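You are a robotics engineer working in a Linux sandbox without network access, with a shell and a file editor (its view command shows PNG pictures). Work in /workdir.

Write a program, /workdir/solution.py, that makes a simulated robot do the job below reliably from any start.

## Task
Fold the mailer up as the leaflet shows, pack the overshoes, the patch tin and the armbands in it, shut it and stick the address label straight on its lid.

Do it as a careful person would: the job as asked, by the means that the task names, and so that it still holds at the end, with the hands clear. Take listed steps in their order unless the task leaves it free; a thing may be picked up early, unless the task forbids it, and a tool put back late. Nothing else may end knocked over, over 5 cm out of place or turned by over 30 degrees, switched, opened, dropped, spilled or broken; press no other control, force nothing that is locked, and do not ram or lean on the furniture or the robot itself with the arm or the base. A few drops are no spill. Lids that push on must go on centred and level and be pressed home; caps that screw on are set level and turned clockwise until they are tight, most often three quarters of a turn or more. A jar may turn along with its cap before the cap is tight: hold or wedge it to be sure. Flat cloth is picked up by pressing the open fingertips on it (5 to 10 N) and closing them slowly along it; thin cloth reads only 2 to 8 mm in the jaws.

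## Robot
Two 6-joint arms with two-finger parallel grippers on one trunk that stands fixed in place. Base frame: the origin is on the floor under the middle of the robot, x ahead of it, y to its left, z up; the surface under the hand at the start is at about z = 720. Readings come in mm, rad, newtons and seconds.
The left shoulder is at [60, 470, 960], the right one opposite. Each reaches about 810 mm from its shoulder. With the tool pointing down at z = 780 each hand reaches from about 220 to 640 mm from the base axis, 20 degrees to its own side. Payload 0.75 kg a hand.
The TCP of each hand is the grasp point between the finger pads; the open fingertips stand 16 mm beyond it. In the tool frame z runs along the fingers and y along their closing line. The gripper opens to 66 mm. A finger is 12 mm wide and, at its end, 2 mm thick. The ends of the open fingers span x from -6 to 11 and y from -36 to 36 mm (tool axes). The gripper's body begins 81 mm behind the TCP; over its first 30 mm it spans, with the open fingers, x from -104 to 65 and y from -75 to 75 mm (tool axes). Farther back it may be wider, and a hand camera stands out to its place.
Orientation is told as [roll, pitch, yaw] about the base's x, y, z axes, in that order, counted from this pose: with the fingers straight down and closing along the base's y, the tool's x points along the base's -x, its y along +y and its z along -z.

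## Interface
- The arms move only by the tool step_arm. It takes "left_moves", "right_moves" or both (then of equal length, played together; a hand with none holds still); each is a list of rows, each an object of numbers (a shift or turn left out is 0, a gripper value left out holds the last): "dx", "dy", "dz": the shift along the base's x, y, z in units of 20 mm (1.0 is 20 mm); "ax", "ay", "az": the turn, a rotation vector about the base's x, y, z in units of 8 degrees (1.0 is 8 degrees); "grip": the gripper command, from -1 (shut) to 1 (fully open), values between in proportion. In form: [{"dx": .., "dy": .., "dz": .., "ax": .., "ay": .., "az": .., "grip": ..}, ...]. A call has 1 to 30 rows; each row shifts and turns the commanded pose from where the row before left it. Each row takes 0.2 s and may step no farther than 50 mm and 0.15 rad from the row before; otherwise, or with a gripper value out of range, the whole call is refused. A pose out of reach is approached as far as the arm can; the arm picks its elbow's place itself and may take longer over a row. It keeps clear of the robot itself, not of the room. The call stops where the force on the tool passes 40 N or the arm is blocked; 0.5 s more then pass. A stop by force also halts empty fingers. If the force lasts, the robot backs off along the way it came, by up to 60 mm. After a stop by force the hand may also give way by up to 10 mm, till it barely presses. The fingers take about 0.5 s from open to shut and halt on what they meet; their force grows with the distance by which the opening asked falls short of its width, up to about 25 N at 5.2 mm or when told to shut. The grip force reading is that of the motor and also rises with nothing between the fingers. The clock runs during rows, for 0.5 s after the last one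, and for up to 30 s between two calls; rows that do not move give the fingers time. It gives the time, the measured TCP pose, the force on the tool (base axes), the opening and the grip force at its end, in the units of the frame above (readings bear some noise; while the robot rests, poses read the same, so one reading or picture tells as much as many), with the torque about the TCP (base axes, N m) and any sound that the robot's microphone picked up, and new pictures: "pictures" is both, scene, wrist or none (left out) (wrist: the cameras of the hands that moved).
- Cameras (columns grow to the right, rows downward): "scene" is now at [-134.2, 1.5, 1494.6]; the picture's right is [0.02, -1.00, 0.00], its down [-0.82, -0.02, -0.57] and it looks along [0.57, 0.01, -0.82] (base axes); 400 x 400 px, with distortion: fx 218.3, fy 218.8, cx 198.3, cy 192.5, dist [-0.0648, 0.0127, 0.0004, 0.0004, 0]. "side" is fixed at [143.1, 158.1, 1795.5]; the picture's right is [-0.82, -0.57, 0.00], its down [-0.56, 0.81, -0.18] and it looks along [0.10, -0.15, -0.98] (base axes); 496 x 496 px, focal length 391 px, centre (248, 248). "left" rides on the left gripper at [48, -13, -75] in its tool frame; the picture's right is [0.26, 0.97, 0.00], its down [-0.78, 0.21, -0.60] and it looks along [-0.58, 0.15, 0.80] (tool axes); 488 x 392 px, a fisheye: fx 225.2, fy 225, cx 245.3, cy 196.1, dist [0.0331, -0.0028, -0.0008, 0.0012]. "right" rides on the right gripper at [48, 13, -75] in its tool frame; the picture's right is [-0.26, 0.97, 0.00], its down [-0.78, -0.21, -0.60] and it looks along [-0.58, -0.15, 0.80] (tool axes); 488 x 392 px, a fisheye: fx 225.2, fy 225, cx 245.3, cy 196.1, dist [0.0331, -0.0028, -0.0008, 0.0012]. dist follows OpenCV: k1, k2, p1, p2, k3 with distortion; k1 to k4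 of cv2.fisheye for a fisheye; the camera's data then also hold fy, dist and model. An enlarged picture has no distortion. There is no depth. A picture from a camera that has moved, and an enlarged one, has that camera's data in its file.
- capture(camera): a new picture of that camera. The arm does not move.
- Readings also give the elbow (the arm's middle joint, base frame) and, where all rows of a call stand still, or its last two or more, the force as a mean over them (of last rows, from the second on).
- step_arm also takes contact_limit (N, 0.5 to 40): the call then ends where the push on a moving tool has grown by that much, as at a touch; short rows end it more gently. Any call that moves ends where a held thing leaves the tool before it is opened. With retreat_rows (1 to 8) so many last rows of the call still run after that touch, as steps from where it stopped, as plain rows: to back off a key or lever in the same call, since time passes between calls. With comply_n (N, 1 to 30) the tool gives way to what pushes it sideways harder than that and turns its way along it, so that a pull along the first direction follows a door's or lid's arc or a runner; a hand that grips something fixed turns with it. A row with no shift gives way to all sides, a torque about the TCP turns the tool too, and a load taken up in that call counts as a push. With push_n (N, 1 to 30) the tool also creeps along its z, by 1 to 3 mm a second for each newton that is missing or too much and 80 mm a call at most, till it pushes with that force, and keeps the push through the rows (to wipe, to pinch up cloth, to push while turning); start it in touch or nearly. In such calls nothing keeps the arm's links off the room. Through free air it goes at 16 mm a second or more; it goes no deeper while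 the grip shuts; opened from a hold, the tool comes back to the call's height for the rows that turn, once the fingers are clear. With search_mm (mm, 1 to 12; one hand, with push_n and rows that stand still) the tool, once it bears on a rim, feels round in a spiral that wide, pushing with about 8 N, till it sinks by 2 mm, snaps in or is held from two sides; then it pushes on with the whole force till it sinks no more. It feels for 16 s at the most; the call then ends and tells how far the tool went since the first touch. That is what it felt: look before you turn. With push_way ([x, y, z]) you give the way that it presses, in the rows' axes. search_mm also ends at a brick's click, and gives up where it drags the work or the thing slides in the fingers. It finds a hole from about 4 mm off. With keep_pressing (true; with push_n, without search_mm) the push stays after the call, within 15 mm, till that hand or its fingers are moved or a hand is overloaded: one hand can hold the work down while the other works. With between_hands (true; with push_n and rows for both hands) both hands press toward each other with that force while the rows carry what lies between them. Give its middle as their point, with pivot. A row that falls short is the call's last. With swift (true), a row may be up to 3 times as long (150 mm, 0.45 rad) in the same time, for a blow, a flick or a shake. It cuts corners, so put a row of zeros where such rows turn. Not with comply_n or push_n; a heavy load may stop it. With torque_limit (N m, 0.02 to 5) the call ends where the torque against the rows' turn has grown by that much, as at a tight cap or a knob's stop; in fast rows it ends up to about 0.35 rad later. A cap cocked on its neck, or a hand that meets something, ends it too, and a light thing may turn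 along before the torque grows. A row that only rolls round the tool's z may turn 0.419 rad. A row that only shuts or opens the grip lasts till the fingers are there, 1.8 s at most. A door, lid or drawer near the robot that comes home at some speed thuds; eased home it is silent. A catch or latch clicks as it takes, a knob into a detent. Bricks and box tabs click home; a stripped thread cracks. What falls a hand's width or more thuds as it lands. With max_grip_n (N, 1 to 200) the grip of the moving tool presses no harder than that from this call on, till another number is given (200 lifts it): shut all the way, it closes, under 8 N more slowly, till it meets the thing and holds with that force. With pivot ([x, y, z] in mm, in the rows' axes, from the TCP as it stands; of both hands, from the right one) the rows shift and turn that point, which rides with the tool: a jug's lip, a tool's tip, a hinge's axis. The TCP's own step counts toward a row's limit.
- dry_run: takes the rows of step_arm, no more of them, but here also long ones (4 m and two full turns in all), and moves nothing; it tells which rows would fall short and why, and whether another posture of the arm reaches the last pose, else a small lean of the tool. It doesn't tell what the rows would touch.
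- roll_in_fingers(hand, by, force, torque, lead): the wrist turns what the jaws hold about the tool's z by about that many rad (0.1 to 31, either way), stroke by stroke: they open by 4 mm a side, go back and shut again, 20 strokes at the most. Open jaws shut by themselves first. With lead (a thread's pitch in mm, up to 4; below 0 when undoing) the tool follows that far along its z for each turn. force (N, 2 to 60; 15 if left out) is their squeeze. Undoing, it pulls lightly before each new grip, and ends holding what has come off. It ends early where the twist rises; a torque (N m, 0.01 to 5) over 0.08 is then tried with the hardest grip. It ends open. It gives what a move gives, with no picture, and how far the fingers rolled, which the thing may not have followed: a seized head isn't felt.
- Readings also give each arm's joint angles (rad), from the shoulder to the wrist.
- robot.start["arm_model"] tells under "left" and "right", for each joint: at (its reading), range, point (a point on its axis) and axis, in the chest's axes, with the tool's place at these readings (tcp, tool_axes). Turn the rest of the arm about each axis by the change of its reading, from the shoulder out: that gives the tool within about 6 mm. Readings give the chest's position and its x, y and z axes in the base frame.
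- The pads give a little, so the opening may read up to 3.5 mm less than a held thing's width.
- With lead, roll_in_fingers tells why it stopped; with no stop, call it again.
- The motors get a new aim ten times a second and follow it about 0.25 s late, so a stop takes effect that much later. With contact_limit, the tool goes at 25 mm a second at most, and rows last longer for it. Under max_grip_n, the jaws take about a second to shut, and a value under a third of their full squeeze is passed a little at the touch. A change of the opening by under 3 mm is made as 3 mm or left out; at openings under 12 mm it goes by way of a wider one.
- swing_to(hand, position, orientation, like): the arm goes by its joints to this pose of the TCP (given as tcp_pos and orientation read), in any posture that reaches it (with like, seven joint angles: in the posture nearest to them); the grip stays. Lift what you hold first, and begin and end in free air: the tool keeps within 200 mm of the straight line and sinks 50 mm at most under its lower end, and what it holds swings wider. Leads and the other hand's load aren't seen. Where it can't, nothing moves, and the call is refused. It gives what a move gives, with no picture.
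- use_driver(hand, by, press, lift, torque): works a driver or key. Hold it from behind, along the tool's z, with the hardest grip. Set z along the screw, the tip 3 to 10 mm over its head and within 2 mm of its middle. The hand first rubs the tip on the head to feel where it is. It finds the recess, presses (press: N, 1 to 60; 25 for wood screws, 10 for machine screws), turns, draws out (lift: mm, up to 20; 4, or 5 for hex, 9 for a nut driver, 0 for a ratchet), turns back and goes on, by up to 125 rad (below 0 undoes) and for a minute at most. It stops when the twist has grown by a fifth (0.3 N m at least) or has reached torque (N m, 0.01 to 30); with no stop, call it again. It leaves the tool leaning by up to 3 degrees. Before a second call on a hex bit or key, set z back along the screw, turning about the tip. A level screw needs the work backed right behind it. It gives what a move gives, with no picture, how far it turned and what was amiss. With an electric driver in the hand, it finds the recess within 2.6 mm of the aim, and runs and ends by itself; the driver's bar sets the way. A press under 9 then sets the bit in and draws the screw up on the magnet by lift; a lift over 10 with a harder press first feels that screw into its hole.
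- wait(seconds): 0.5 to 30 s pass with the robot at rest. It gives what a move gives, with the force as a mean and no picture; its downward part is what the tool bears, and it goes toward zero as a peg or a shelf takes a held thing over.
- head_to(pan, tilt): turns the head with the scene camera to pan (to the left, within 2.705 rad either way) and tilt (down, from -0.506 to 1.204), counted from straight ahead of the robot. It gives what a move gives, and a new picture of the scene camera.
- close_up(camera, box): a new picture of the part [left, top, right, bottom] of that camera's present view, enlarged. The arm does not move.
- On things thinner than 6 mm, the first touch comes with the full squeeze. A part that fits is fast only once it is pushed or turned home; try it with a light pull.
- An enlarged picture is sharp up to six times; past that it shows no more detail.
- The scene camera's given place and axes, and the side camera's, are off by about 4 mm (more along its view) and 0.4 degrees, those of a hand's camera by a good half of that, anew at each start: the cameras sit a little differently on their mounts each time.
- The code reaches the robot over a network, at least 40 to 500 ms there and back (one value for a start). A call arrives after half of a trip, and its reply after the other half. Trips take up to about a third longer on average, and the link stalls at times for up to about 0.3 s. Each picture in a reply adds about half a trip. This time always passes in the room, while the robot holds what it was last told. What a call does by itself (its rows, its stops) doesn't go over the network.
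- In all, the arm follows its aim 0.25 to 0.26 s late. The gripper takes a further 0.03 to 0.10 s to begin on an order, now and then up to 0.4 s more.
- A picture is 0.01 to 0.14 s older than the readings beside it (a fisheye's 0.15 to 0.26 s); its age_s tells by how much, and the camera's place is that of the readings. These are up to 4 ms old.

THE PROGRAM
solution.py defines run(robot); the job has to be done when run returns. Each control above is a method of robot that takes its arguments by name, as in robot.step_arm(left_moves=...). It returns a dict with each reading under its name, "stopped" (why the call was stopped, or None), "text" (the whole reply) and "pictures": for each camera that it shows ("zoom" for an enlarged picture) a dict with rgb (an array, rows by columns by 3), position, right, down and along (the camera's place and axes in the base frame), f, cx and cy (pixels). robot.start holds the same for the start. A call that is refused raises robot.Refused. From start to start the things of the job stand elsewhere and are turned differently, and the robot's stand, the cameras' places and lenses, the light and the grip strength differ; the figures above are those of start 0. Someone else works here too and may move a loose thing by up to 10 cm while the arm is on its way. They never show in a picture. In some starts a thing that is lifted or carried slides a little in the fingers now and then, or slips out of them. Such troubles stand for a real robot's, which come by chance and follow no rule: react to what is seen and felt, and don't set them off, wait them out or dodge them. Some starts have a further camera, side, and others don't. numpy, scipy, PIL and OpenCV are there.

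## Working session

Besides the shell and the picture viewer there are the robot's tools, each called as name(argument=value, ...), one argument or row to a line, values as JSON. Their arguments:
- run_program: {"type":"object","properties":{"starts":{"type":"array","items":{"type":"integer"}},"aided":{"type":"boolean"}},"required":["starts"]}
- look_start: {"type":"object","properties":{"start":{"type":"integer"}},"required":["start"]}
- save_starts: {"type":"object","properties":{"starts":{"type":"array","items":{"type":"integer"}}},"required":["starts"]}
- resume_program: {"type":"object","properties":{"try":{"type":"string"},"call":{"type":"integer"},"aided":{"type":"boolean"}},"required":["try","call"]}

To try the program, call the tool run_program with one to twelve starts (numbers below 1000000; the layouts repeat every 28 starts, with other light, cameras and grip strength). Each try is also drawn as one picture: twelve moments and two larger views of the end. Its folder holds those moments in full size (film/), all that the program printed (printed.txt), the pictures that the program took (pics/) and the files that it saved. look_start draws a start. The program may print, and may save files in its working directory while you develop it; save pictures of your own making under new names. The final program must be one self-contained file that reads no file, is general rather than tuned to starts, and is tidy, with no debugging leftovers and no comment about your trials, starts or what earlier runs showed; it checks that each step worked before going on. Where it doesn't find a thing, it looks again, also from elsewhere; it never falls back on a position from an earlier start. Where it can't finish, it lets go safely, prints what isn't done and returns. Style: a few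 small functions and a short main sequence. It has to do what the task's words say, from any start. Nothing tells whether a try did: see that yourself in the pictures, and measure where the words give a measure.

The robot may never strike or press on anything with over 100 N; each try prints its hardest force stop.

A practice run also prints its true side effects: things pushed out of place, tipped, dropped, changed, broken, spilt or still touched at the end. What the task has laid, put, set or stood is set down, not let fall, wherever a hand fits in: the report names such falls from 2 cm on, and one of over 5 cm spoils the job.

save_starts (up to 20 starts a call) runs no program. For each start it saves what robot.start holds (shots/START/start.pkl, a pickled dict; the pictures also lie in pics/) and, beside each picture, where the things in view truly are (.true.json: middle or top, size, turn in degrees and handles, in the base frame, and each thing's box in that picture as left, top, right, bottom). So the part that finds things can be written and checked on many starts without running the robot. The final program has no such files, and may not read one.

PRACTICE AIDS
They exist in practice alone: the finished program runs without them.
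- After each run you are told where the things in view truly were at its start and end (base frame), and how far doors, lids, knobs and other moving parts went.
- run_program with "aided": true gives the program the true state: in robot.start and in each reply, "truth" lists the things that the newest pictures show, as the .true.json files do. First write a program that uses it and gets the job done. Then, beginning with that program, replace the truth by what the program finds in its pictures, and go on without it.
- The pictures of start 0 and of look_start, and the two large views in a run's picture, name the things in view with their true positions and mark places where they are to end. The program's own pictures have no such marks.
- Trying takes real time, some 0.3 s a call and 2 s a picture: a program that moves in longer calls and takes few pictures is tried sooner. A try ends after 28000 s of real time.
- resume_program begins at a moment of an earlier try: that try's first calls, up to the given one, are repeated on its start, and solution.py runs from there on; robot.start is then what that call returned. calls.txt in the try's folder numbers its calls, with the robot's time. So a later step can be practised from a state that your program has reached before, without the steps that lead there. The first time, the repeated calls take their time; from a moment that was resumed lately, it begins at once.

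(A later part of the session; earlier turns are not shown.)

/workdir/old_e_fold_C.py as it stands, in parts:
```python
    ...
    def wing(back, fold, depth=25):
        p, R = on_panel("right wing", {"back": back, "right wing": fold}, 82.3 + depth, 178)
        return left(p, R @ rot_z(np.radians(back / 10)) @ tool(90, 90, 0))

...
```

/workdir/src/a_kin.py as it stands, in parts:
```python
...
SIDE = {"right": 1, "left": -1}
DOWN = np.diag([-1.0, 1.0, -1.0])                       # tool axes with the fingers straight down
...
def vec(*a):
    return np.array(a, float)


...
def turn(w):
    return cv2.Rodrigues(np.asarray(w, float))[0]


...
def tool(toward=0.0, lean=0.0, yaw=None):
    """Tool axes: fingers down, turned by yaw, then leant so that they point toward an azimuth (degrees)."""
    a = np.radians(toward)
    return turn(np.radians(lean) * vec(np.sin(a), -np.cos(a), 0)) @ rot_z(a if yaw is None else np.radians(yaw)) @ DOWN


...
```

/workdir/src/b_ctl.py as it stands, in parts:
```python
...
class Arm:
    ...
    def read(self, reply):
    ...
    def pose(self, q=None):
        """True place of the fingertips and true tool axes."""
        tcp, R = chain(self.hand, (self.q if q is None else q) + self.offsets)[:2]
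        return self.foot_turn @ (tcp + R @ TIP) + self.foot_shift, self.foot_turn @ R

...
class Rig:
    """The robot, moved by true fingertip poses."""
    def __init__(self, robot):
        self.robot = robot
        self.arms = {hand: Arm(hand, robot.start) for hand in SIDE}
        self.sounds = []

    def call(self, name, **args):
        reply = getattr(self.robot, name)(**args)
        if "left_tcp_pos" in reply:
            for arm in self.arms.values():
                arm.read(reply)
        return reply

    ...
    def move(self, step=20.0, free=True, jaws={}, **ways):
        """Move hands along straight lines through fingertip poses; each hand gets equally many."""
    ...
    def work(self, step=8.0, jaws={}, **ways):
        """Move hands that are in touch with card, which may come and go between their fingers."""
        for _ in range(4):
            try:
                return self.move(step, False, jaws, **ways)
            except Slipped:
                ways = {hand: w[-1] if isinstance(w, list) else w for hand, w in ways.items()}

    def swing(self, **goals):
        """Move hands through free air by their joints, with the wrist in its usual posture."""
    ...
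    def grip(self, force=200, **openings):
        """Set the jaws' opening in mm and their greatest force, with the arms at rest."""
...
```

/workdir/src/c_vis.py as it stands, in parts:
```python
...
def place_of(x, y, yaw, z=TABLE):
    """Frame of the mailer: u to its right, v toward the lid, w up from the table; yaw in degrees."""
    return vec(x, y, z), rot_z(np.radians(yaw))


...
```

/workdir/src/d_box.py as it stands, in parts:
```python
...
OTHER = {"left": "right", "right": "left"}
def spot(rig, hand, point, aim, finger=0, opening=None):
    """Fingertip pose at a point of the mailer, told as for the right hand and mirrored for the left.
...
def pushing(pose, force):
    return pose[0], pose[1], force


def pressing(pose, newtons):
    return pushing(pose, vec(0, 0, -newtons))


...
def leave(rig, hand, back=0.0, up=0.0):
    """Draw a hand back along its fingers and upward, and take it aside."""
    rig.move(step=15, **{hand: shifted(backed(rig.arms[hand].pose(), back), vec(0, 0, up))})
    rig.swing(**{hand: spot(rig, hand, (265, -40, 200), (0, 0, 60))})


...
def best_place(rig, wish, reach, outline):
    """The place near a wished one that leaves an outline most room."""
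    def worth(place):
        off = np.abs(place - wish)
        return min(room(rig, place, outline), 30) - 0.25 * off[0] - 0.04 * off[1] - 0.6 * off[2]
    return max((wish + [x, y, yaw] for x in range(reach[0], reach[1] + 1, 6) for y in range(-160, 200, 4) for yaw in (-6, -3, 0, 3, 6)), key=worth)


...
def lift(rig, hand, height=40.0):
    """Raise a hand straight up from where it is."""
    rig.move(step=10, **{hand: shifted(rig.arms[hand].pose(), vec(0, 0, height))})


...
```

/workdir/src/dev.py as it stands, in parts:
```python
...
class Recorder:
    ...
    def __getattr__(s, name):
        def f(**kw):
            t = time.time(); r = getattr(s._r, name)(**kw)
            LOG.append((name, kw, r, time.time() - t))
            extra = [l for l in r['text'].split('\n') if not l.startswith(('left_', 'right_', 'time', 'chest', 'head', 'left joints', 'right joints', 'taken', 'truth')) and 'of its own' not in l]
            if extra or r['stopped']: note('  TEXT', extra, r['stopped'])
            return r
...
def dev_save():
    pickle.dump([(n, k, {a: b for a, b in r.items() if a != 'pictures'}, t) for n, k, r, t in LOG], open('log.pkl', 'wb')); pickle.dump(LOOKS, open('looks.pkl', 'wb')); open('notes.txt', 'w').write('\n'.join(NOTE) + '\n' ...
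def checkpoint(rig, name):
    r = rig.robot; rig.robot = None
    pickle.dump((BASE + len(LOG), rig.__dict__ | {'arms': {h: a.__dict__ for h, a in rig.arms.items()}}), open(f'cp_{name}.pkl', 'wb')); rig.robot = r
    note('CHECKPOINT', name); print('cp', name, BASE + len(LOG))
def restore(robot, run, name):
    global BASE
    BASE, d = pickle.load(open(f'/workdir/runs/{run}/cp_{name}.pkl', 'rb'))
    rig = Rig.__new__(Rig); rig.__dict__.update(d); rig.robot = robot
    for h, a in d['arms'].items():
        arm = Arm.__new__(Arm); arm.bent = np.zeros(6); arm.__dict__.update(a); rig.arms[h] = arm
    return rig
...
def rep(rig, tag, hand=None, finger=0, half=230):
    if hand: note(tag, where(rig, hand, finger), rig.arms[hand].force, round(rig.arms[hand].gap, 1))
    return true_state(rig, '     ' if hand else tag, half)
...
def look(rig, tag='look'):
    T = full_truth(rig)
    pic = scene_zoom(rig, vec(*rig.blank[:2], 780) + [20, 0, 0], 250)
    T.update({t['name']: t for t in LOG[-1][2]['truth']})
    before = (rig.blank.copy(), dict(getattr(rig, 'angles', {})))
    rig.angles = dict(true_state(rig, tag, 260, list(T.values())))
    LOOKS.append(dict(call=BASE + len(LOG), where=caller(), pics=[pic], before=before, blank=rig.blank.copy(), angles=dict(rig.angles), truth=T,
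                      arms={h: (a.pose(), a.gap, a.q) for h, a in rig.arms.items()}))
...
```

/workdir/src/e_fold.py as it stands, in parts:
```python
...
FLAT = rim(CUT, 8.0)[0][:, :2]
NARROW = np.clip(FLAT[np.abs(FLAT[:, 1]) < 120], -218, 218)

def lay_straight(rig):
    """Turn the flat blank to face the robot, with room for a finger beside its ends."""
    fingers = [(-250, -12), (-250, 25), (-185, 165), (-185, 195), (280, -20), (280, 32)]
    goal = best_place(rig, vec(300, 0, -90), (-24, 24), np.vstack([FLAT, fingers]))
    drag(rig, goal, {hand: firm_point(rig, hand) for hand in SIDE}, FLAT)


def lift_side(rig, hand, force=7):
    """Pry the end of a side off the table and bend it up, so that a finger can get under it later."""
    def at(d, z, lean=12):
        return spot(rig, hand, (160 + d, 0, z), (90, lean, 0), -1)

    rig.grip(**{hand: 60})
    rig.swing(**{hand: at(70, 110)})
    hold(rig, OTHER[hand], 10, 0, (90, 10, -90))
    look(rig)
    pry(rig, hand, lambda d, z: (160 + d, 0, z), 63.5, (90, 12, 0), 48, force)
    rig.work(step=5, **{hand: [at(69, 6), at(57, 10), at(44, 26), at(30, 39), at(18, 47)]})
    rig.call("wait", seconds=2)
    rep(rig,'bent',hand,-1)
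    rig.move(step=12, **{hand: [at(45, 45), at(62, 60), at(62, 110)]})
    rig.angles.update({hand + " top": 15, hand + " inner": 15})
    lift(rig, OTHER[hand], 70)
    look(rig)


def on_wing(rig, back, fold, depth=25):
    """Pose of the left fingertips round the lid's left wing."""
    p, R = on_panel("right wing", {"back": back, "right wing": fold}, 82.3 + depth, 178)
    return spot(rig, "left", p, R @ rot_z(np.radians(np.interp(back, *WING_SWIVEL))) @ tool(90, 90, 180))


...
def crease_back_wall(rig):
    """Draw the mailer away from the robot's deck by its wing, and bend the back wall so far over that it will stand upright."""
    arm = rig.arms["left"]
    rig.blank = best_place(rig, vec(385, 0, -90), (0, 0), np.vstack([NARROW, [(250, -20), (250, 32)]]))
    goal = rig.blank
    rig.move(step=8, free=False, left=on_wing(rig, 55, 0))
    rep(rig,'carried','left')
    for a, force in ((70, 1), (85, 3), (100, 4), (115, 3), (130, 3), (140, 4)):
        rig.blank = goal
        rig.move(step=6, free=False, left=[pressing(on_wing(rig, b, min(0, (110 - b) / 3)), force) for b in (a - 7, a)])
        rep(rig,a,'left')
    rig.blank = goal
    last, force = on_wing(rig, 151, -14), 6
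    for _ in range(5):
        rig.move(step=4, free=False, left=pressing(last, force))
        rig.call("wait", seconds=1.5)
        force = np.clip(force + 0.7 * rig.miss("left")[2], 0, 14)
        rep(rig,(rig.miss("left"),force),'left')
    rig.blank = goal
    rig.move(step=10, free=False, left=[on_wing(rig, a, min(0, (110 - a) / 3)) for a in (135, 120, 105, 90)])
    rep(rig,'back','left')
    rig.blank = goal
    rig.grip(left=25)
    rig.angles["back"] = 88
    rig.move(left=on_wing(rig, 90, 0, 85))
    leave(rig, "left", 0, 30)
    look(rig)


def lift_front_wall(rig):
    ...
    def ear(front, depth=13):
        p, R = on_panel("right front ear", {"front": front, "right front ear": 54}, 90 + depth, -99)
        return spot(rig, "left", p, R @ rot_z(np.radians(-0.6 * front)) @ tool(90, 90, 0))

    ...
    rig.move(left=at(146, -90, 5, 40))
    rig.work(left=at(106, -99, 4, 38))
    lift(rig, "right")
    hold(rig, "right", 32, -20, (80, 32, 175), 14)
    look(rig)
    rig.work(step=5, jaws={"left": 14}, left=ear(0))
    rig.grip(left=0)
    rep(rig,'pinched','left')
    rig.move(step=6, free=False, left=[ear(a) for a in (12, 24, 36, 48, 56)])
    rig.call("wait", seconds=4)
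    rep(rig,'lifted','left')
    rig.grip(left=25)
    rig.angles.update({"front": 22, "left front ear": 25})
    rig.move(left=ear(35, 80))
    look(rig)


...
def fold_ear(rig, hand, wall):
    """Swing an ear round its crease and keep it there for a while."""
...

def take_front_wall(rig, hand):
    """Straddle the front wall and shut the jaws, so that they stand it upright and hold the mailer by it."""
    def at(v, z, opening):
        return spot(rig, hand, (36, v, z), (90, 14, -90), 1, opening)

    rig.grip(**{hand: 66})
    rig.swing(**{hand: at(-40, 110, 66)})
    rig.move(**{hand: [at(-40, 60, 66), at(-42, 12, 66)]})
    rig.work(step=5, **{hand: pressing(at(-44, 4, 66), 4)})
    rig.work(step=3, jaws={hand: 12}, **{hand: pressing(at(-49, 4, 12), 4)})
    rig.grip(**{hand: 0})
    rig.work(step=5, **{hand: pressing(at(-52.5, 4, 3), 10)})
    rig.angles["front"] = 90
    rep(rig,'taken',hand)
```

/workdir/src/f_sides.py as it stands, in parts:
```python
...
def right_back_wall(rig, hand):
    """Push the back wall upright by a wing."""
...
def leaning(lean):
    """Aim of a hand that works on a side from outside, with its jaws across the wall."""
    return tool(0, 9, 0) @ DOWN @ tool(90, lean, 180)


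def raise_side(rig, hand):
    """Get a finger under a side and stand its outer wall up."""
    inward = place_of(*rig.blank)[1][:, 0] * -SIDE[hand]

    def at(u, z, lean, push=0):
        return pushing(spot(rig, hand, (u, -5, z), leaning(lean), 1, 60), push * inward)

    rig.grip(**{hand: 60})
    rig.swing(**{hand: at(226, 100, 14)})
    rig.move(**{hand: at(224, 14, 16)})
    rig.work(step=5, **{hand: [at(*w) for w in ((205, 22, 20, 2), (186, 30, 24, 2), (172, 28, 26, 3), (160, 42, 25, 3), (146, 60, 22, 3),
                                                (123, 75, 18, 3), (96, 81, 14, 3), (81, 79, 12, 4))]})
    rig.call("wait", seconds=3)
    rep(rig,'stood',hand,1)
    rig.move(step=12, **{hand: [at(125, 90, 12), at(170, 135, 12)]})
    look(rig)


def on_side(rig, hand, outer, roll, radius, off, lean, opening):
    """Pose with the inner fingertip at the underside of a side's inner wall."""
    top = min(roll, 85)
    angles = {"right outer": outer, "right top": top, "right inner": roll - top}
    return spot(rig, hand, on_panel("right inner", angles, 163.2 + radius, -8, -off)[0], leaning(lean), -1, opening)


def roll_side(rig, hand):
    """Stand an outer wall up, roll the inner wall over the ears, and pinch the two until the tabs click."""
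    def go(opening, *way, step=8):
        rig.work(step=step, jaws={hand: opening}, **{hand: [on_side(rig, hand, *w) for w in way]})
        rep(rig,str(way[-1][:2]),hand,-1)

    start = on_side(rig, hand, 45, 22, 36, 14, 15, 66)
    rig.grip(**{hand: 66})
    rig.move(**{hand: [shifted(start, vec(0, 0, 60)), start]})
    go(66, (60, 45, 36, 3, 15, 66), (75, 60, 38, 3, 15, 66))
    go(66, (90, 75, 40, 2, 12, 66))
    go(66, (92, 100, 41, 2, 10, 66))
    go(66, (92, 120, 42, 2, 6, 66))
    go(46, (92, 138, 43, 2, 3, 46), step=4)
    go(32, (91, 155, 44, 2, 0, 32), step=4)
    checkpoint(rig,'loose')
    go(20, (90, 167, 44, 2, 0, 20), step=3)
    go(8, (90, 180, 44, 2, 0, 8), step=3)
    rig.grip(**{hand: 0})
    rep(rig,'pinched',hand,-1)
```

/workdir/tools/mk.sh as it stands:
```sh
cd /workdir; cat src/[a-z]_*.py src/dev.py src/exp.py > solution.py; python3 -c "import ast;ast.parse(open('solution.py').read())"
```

```bash
cd /workdir; cat > src/exp.py <<'EOF'
def run(robot):
    robot=Recorder(robot); hand='left'
    try:
        rig=restore(robot,'072_start9','loose')
        def at(u,z,op,F=0,sw=9,lean=0): return pressing(spot(rig,hand,(u,-8,z),tool(0,sw,0)@DOWN@tool(90,lean,180),-1,op),F)
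        rig.work(step=3,left=at(58,15,38),jaws={hand:38})
        rig.work(step=3,left=at(68,14,26),jaws={hand:26}); rep(rig,'26',hand,-1)
        rig.work(step=2,left=at(77,14,17),jaws={hand:17}); rep(rig,'17',hand,-1)
        rig.work(step=2,left=at(85,14,9,2),jaws={hand:9}); rep(rig,'9',hand,-1)
        rig.work(step=4,left=[at(83,14,13),at(83,30,13)],jaws={hand:13}); rep(rig,'up',hand,-1)
        rig.grip(left=0); rep(rig,'shut',hand,-1); checkpoint(rig,'shut')
        for F in (6,12,17,22,26):
            rig.work(step=3,left=at(85,30,9,F)); rep(rig,F,hand,-1)
        rig.work(step=3,left=rig.arms[hand].pose())
        rig.grip(left=16); rep(rig,'16',hand,-1)
    except Exception: print(traceback.format_exc()[-300:])
    finally: dev_save()
EOF
sh tools/mk.sh; sed -i "s/if extra or r\['stopped'\]: note('  TEXT', extra, r\['stopped'\])/if extra: note('  TEXT', [e[:75] for e in extra])/" src/dev.py; sh tools/mk.sh
```

```text
(no output)
```

resume_program(
  try="072_start9",
  call=373,
  aided=true,
)

```text
start 9: the program ran to its end; ended at 613 s after 26 calls; force stops 0; side effects: mailer is still touched; mailer front is still touched; picture: runs/074_start9/film.png
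truly, at the start (base frame, mm): mailer middle [333.0, 29.0, 721.0], turned -91.0 degrees; overshoes middle [394.0, 490.0, 737.0], turned 93.0 degrees; mailer inside top [337.0, 29.0, 723.0], turned -91.0 degrees; patch tin middle [415.0, 392.0, 737.0], turned 9.0 degrees; armbands middle [418.0, 314.0, 737.0], turned 14.0 degrees; address label middle [368.0, -263.0, 795.0], turned -118.0 degrees; mailer front wall middle [247.0, 30.0, 721.0], turned to 0.0 degrees (shut 90.0, open 0.0); mailer right front ear middle [247.0, -83.0, 721.0], turned to -0.0 degrees (shut 90.0, open 0.0); small order board middle [408.0, 406.0, 724.0], turned 9.0 degrees; mailer right outer wall middle [331.0, -96.0, 721.0], turned to -0.0 degrees (shut 90.0, open 0.0); mailer back wall middle [418.0, 29.0, 721.0], turned to -0.0 degrees (shut 90.0, open 0.0); mailer left front ear middle [250.0, 144.0, 721.0], turned to -0.0 degrees (shut 90.0, open 0.0); mailer left outer wall middle [334.0, 154.0, 721.0], turned to -0.0 degrees (shut 90.0, open 0.0); mailer right wall top middle [331.0, -130.0, 721.0], turned to 0.0 degrees (shut 90.0, open 0.0); mailer right back ear middle [416.0, -85.0, 721.0], turned to 0.0 degrees (shut 90.0, open 0.0); mailer left wall top middle [334.0, 189.0, 721.0], turned to 0.0 degrees (shut 90.0, open 0.0)
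truly, at the end (base frame, mm): mailer middle [384.0, 17.0, 722.0], turned -95.0 degrees; overshoes middle [394.0, 490.0, 737.0], turned 93.0 degrees; mailer inside top [388.0, 17.0, 723.0], turned -95.0 degrees; patch tin middle [415.0, 392.0, 737.0], turned 9.0 degrees; armbands middle [418.0, 314.0, 737.0], turned 14.0 degrees; address label middle [368.0, -263.0, 795.0], turned -118.0 degrees; mailer left inner wall middle [392.0, 103.0, 755.0], turned to 97.7 degrees (shut 90.0, open 0.0); mailer left outer wall middle [393.0, 110.0, 754.0], turned to 89.6 degrees (shut 90.0, open 0.0); mailer left wall top middle [392.0, 107.0, 786.0], turned to 81.6 degrees (shut 90.0, open 0.0); mailer left back ear middle [424.0, 104.0, 753.0], turned to 89.5 degrees (shut 90.0, open 0.0); mailer front wall middle [329.0, 22.0, 753.0], turned to 87.9 degrees (shut 90.0, open 0.0); mailer right front ear middle [319.0, -91.0, 752.0], turned to 0.1 degrees (shut 90.0, open 0.0); mailer right outer wall middle [373.0, -107.0, 722.0], turned to 0.3 degrees (shut 90.0, open 0.0); mailer right back ear middle [407.0, -77.0, 752.0], turned to 85.7 degrees (shut 90.0, open 0.0); mailer left lid wing middle [450.0, 117.0, 838.0], turned to 2.9 degrees (shut 90.0, open 0.0); mailer back wall middle [439.0, 12.0, 753.0], turned to 87.9 degrees (shut 90.0, open 0.0)
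truly, parts that move: mailer front wall turns from 90 (shut) to 0 (open) degrees: 0 at the start, 0 to 87.9 on the way, 87.9 at the end; mailer right front ear turns from 90 (shut) to 0 (open) degrees: -0 at the start, -0 to 0.2 on the way, 0.1 at the end; mailer right outer wall turns from 90 (shut) to 0 (open) degrees: -0 at the start, -0 to 0.3 on the way, 0.3 at the end; mailer back wall turns from 90 (shut) to 0 (open) degrees: -0 at the start, -0 to 87.9 on the way, 87.9 at the end; mailer left front ear turns from 90 (shut) to 0 (open) degrees: -0 at the start, -0 to -0 on the way, -0 at the end; mailer left outer wall turns from 90 (shut) to 0 (open) degrees: -0 at the start, -0 to 90 on the way, 89.6 at the end; mailer right wall top turns from 90 (shut) to 0 (open) degrees: 0 at the start, 0 to 0 on the way, 0 at the end; mailer right back ear turns from 90 (shut) to 0 (open) degrees: 0 at the start, 0 to 85.8 on the way, 85.7 at the end
cp shut 386
```

```bash
cd /workdir; sh tools/last.sh 'leant|CLEAR'
```

```text
runs/074_start9
[375] 26 [68.3 -2.6 14.2] [12.4 -14.3 -7.9] 25.5 | Lbaea=89 Linwa=68 Lliwi=3 Louwa=89 Lwato=94 Rbaea=86 bawa=86 frwa=85 @384,16,721,-96
[377] TEXT ['stopped in row 2 (left hand): the held thing left the tool; the commanded p']
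[378] 17 [78. -3.7 16.2] [11.9 -12.6 -1.2] 16.2 | Linwa=97 Lwato=74
[380] TEXT ['stopped in row 3 (left hand): the held thing left the tool; the commanded p']
[381] TEXT ['heard: click, click']
[381] 9 [84.3 -5.3 12.5] [-6.6 7.5 4. ] 11.6 | Linwa=99 Lwato=81 bawa=88 frwa=87
[383] up [84.5 -7.4 27.6] [3.6 -5.2 -8.3] 12.5 | 
[385] shut [86. -6.2 28.3] [9.8 -13.7 -0.6] 8.4 | @383,18,722,-95
[386] CHECKPOINT shut
[387] 6 [85. -6.5 27.3] [4.4 -5.6 10.3] 8.4 | 
[389] 12 [85.3 -6.1 27.4] [11.8 -14.3 11.1] 8.4 | 
[391] 17 [85.4 -6.3 27.3] [9.5 -9.8 13.3] 8.4 | 
[393] 22 [85.5 -6.9 27.3] [4. -3.2 14.6] 8.4 | 
[395] 26 [85.1 -6.5 27.2] [6.5 -9.8 17.6] 8.4 | 
[398] 16 [79.1 -2.2 29.8] [-2.2 2.3 -5.3] 16.2 | 
```

```bash
cd /workdir; cat > src/exp.py <<'EOF'
def run(robot):
    robot=Recorder(robot); hand='left'
    try:
        rig=restore(robot,'056_start9','pinched'); look(rig)
        def at(u,z,op,F=0,lean=0): return pressing(spot(rig,hand,(u,-8,z),leaning(lean),0,op),F)
        for L in (7,12,12):
            rig.grip(left=16); rig.work(step=3,left=at(89.5,24,16,0,L)); rig.grip(left=0); rep(rig,'shut',hand)
            rig.work(step=3,left=at(89.5,24,9,5,0)); rep(rig,0,hand)
            rig.work(step=3,left=at(89.5,24,9,5,-L)); rep(rig,-L,hand)
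        rig.grip(left=16); rep(rig,'16',hand)
    except Exception: print(traceback.format_exc()[-300:])
    finally: dev_save()
EOF
sh tools/mk.sh
```

```text
(no output)
```

resume_program(
  try="056_start9",
  call=292,
  aided=true,
)

```text
start 9: the program ran to its end; ended at 536 s after 31 calls; force stops 0; side effects: mailer front is still touched; mailer left inner is still touched; picture: runs/075_start9/film.png
truly, at the start (base frame, mm): mailer middle [333.0, 29.0, 721.0], turned -91.0 degrees; overshoes middle [394.0, 490.0, 737.0], turned 93.0 degrees; mailer inside top [337.0, 29.0, 723.0], turned -91.0 degrees; patch tin middle [415.0, 392.0, 737.0], turned 9.0 degrees; armbands middle [418.0, 314.0, 737.0], turned 14.0 degrees; address label middle [368.0, -263.0, 795.0], turned -118.0 degrees; mailer front wall middle [247.0, 30.0, 721.0], turned to 0.0 degrees (shut 90.0, open 0.0); mailer right front ear middle [247.0, -83.0, 721.0], turned to -0.0 degrees (shut 90.0, open 0.0); small order board middle [408.0, 406.0, 724.0], turned 9.0 degrees; mailer right outer wall middle [331.0, -96.0, 721.0], turned to -0.0 degrees (shut 90.0, open 0.0); mailer back wall middle [418.0, 29.0, 721.0], turned to -0.0 degrees (shut 90.0, open 0.0); mailer left front ear middle [250.0, 144.0, 721.0], turned to -0.0 degrees (shut 90.0, open 0.0); mailer left outer wall middle [334.0, 154.0, 721.0], turned to -0.0 degrees (shut 90.0, open 0.0); mailer right wall top middle [331.0, -130.0, 721.0], turned to 0.0 degrees (shut 90.0, open 0.0); mailer right back ear middle [416.0, -85.0, 721.0], turned to 0.0 degrees (shut 90.0, open 0.0); mailer left wall top middle [334.0, 189.0, 721.0], turned to 0.0 degrees (shut 90.0, open 0.0)
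truly, at the end (base frame, mm): mailer middle [333.0, 31.0, 725.0], turned -95.0 degrees; overshoes middle [394.0, 490.0, 737.0], turned 93.0 degrees; mailer inside top [337.0, 30.0, 726.0], turned -95.0 degrees; patch tin middle [415.0, 392.0, 737.0], turned 9.0 degrees; armbands middle [418.0, 314.0, 737.0], turned 14.0 degrees; address label middle [368.0, -263.0, 795.0], turned -118.0 degrees; mailer left front ear middle [310.0, 122.0, 758.0], turned to 89.9 degrees (shut 90.0, open 0.0); mailer left outer wall middle [341.0, 123.0, 759.0], turned to 90.3 degrees (shut 90.0, open 0.0); mailer left inner wall middle [340.0, 116.0, 762.0], turned to 118.1 degrees (shut 90.0, open 0.0); mailer left wall top middle [341.0, 118.0, 792.0], turned to 61.6 degrees (shut 90.0, open 0.0); mailer front wall middle [279.0, 34.0, 757.0], turned to 88.5 degrees (shut 90.0, open 0.0); mailer right front ear middle [270.0, -79.0, 752.0], turned to 0.7 degrees (shut 90.0, open 0.0); mailer left back ear middle [411.0, 114.0, 761.0], turned to 89.9 degrees (shut 90.0, open 0.0); mailer right outer wall middle [323.0, -94.0, 722.0], turned to 1.6 degrees (shut 90.0, open 0.0); mailer right wall top middle [320.0, -129.0, 722.0], turned to 0.1 degrees (shut 90.0, open 0.0); mailer right back ear middle [397.0, -68.0, 756.0], turned to 84.7 degrees (shut 90.0, open 0.0)
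truly, parts that move: mailer front wall turns from 90 (shut) to 0 (open) degrees: 0 at the start, 0 to 92.3 on the way, 88.5 at the end; mailer right front ear turns from 90 (shut) to 0 (open) degrees: -0 at the start, -0 to 0.9 on the way, 0.7 at the end; mailer right outer wall turns from 90 (shut) to 0 (open) degrees: -0 at the start, -0 to 2.8 on the way, 1.6 at the end; mailer back wall turns from 90 (shut) to 0 (open) degrees: -0 at the start, -0 to 57.7 on the way, 25.5 at the end; mailer left front ear turns from 90 (shut) to 0 (open) degrees: -0 at the start, -0 to 150.8 on the way, 89.9 at the end; mailer left outer wall turns from 90 (shut) to 0 (open) degrees: -0 at the start, -0.1 to 90.5 on the way, 90.3 at the end; mailer right wall top turns from 90 (shut) to 0 (open) degrees: 0 at the start, 0 to 0.3 on the way, 0.1 at the end; mailer right back ear turns from 90 (shut) to 0 (open) degrees: 0 at the start, 0 to 149 on the way, 84.7 at the end
```

```bash
cd /workdir; sh tools/last.sh 'leant|CLEAR'
```

```text
runs/075_start9
[297] look Lbaea=90 Lfrea=90 Linwa=121 Louwa=90 Lwato=59 bawa=26 frwa=89 @334,27,722,-97
[300] shut [90.1 -9.5 21.6] [8.1 -14.4 -2.6] 9.0 | Linwa=123 Lwato=56 Rbaea=85 @333,29,722,-96
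[302] 0 [89.4 -7.8 21.1] [-7.2 10.2 6.4] 8.1 | Linwa=119 Lwato=61
[304] -7 [89.2 -8.1 21.2] [-6.4 13.4 7.2] 9.0 | Linwa=117 Lwato=63
[308] shut [90. -10.3 21.7] [3.7 -9.5 -5.3] 12.2 | Linwa=123 Lwato=53 @331,31,723,-96 tilt 1
[310] 0 [90.2 -8.8 21.6] [-5.1 8.5 1.8] 8.1 | Linwa=119 Lwato=61
[312] -12 [87.2 -4.2 28.3] [-9.1 18.8 12.1] 10.4 | Linwa=116 Lwato=64 Rouwa=3 @335,30,726,-95 tilt 2
[316] shut [90.8 -11.9 20.3] [6.9 -15.1 -4.6] 11.9 | Linwa=122 Lwato=54 @331,33,725,-96 tilt 1
[318] 0 [90.1 -9.2 20.1] [-6.2 9.2 3.5] 8.1 | Linwa=118 Lwato=61
[320] -12 [87. -4.8 27.8] [-9.3 19. 10.1] 10.4 | Linwa=115 Lwato=64 @335,31,727,-95 tilt 3
[322] 16 [91.9 -11.9 22.4] [-3. 5.6 5. ] 16.5 | Linwa=118 Lwato=62 @333,31,725,-95 tilt 2
```

```bash
cd /workdir
python3 - <<'EOF'
s=open('src/e_fold.py').read()
a=s.index("def lift_side"); b=s.index("def on_wing")
s=s[:a]+s[b:]
s=s.replace("NARROW = np.clip(FLAT[np.abs(FLAT[:, 1]) < 120], -218, 218)","NARROW = FLAT[np.abs(FLAT[:, 1]) < 120]")
s=s.replace('''    """Turn the flat blank to face the robot, with room for a finger beside its ends."""
    fingers = [(-250, -12), (-250, 25), (-185, 165), (-185, 195), (280, -20), (280, 32)]
''','''    """Turn the flat blank to face the robot, with room for a finger beside its left wing."""
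    fingers = [(-185, 165), (-185, 195)]
''')
s=s.replace("np.vstack([NARROW, [(250, -20), (250, 32)]]))","NARROW)")
s=s.replace("left=[ear(a) for a in (12, 24, 36, 48, 56)])","left=[pressing(ear(a), -4) for a in (12, 24, 36, 48)])")
s=s.replace('''    rig.grip(left=25)
    rig.angles.update({"front": 22''','''    rig.move(free=False, left=ear(30))
    rig.grip(left=25)
    rig.angles.update({"front": 22''')
a=s.index("def take_front_wall")
s=s[:a]+'''def on_front(rig, hand, v=-52.5, z=4.0, opening=3.0):
    """Pose of a hand that straddles the front wall, by the place of its inner fingertip."""
    return spot(rig, hand, (36, v, z), (90, 14, -90), 1, opening)


def take_front_wall(rig, hand):
    """Straddle the front wall and shut the jaws, so that they stand it upright and hold the mailer by it."""
    rig.grip(**{hand: 66})
    rig.swing(**{hand: on_front(rig, hand, -40, 110, 66)})
    rig.move(**{hand: [on_front(rig, hand, -40, 60, 66), on_front(rig, hand, -42, 12, 66)]})
    rig.work(step=5, **{hand: pressing(on_front(rig, hand, -44, 4, 66), 4)})
    rig.work(step=3, jaws={hand: 12}, **{hand: pressing(on_front(rig, hand, -49, 4, 12), 4)})
    rig.grip(**{hand: 0})
    rig.work(step=5, **{hand: pressing(on_front(rig, hand), 10)})
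    rig.angles["front"] = 90
    rep(rig,'taken',hand)


def carry(rig, hand, place):
    """Slide the mailer by the front wall that a hand holds."""
    rig.work(**{hand: pressing(on_front(rig, hand), 1)})
    rig.blank = place
    rig.work(**{hand: [pressing(on_front(rig, hand), newtons) for newtons in (1, 10)]})


def let_go(rig, hand, opening=66):
    """Ease a hand's push, open it and draw it out upward."""
    rig.work(**{hand: rig.arms[hand].pose()})
    rig.grip(**{hand: opening})
    lift(rig, hand, 100)
'''
open('src/e_fold.py','w').write(s)

s=open('src/f_sides.py').read()
a=s.index("def raise_side"); b=s.index("def on_side")
s=s[:a]+'''def tipped(rig, pose, degrees):
    """A pose turned with the mailer as its front is raised."""
    at, B = place_of(*rig.blank)
    edge, R = at + 55 * B[:, 1], turn(-np.radians(degrees) * B[:, 0])
    return edge + R @ (pose[0] - edge), R @ pose[1]


def raise_side(rig, hand):
    """Tip the mailer to get a finger under a side, and stand its outer wall up."""
    inward = place_of(*rig.blank)[1][:, 0] * -SIDE[hand]
    holder, held = OTHER[hand], rig.arms[OTHER[hand]].goal

    def at(u, v, z, lean, push=0):
        return pushing(spot(rig, hand, (u, v, z), leaning(lean), 1, 60), push * inward)

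    rig.grip(**{hand: 60})
    rig.swing(**{hand: at(250, -25, 110, 38)})
    rig.work(**{holder: [tipped(rig, held, angle) for angle in (0, 8, 16, 25)]})
    rep(rig,'tipped',holder)
    rig.move(step=10, **{hand: [at(244, -25, 40, 38), at(226, -25, 18, 38)]})
    rig.work(step=5, **{hand: at(206, -25, 16, 38, 1)})
    rep(rig,'under',hand,1)
    rig.work(step=5, **{hand: [at(202, -22, 18, 37, 2), at(198, -18, 21, 35, 2), at(194, -14, 25, 32, 2), at(190, -10, 28, 30, 2)],
                        holder: [tipped(rig, held, 16), tipped(rig, held, 8), held[:2], held]})
    rep(rig,'bent',hand,1)
    rig.work(step=5, **{hand: [at(u, -5, z, lean, 3) for u, z, lean in (
        (172, 28, 26), (160, 42, 25), (146, 60, 22), (123, 75, 18), (96, 81, 14), (81, 79, 12))]})
    rig.call("wait", seconds=3)
    rep(rig,'stood',hand,1)
    rig.move(step=12, **{hand: [at(125, -5, 90, 12), at(170, -5, 135, 12)]})
    look(rig)


'''+s[b:]
a=s.index("    go(46, (92, 138")
s=s[:a]+'''    go(46, (92, 138, 43, 2, 3, 46), step=4)
    checkpoint(rig,'loose'+hand)

    def at(u, z, opening, lean=0, force=0):
        return pressing(spot(rig, hand, (u, -8, z), leaning(lean), -1, opening), force)

    clicks = rig.clicks + 2
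    for u, z, opening in ((58, 16, 38), (68, 14, 26), (77, 14, 17), (85, 14, 9)):
        rig.work(step=3, jaws={hand: opening}, **{hand: at(u, z, opening, 0, 2 * (opening < 20))})
        rep(rig,opening,hand,-1)
    for lean in (7, 9, 11):
        if rig.clicks >= clicks:
            break
        rig.grip(**{hand: 16})
        rig.work(step=3, **{hand: at(81.5, 16, 16, lean)})
        rig.grip(**{hand: 0})
        rig.work(step=3, **{hand: at(85, 16, 9, -7, 5)})
        rep(rig,'rolled',hand,-1)
    rig.work(step=5, jaws={hand: 30}, **{hand: at(74.5, 18, 30)})
    rig.move(step=10, **{hand: at(74.5, 110, 30)})
    leave(rig, hand)
    look(rig)


def fold_sides(rig):
    take_front_wall(rig, "right")
    look(rig)
    fold_ear(rig, "left", "front")
    right_back_wall(rig, "left")
    checkpoint(rig,'ear')
    raise_side(rig, "left")
    roll_side(rig, "left")
    checkpoint(rig,'left')
    second_side(rig)


def second_side(rig):
    outline = np.vstack([np.maximum(NARROW, [-130, -200]), [(330, -50), (330, 10)]])
    carry(rig, "right", best_place(rig, vec(385, 0, -90), (0, 0), outline))
    look(rig)
    let_go(rig, "right")
    leave(rig, "right")
    take_front_wall(rig, "left")
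    look(rig)
    fold_ear(rig, "right", "front")
    checkpoint(rig,'ear2')
    raise_side(rig, "right")
    roll_side(rig, "right")
    checkpoint(rig,'right')
'''
open('src/f_sides.py','w').write(s)
s=open('src/b_ctl.py').read()
s=s.replace("        self.sounds = []\n","        self.clicks = 0\n")
s=s.replace('''        if "left_tcp_pos" in reply:
            for arm''','''        self.clicks += sum(line.count("click") for line in reply["text"].splitlines() if line.startswith("heard"))
        if "left_tcp_pos" in reply:
            for arm''')
open('src/b_ctl.py','w').write(s)
s=open('src/dev.py').read()
s=s.replace("rig = Rig.__new__(Rig); rig.__dict__.update(d);","rig = Rig.__new__(Rig); rig.clicks = 0; rig.__dict__.update(d);")
open('src/dev.py','w').write(s)
EOF
python3 tools/fake.py "find_obstacles(rig); lay_straight(rig); raise_back_wall(rig); rig.angles['back']=90; crease_back_wall(rig); print(s,rig.blank,round(room(rig,rig.blank,NARROW))); lift_front_wall(rig); raise_front_wall(rig); rig.angles={'back':86,'front':90,'left back ear':88,'right back ear':88};  fold_sides(rig); print(s,rig.blank)" 9 0 3 12 20 27 2>&1 | cut -c1-250
```

```text
9 [385.  28. -90.] 7
12 [385.  60. -90.] 10
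27 [385. 100. -90.] 31
27 [385. 192. -90.]
0 [385. -40. -90.] 33
3 [385. -96. -93.] 26
20 [385. -88. -90.] 32
take_front_wall:977<fold_sides:1096 R fish-L fish 2@0x6
work:276<raise_side:1035 R rail-lid 0@0x6; R rail-R wing 0@0x6; R motor-flap 0@0x5; R wrist-flap 1@27x1; L rail-L wing 0@27x1; L rail-lid 0@27x1; L motor-flap 0@27x1
work:276<raise_side:1040 R rail-lid 0@0x6; R rail-R wing 0@0x6; R wrist-flap 1@0x5; L rail-lid 0@27x1; L rail-L wing 0@27x1; L wrist-flap 1@27x1
work:276<raise_side:1043 L leant -28@3x6; R leant -13@27x1
raise_side:1047<fold_sides:1101 L leant -26@0x4
roll_side:1066<fold_sides:1102 L leant -22@0x4
work:276<go:1061 L leant -28@0x4; R leant -14@27x1
work:276<roll_side:1079 L leant -26@9x3; R leant -17@27x1
work:276<roll_side:1085 L leant -25@27x3; R leant -19@27x1
work:276<roll_side:1087 L leant -28@12x3; R leant -20@27x1
work:276>_joints2:1291 TROUBLE the left hand cannot reach [37 -99@0x4; TROUBLE the left hand cannot reach [38 -99@3x1
raise_back_wall:826 L rail-overshoes 5@0x2
press:688<hold:707 R leant -9@20x2
press:689<hold:707 R leant -9@3x2
work:276<raise_front_wall:913 L fish-R rail 5@20x2
leave:698<raise_front_wall:919 R leant -7@3x2
work:276<raise_back_wall:827 L rail-overshoes 5@12x1
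drag:753<lay_straight:801 swing R leant -7@27x1
press:688<drag:754 R leant -6@27x1
work:276<roll_side:1089 L leant -25@27x1; R leant -18@27x1
roll_side:1090<fold_sides:1102 L leant -28@27x1
leave:698<roll_side:1091 L leant -21@27x1; R leant -7@27x1
work:276<carry:990 R leant -14@27x1
work:276<let_go:995 R leant -11@27x1
work:276<fold_ear:944 R leant -16@27x1
fold_ear:947<second_side:1115 R leant -15@27x1
raise_side:1037<second_side:1117 R leant -7@27x1
work:276<raise_side:1038 R leant -7@27x1
raise_side:1047<second_side:1117 R leant -10@27x1
roll_side:1090<second_side:1118 R leant -15@27x1
time 356
```

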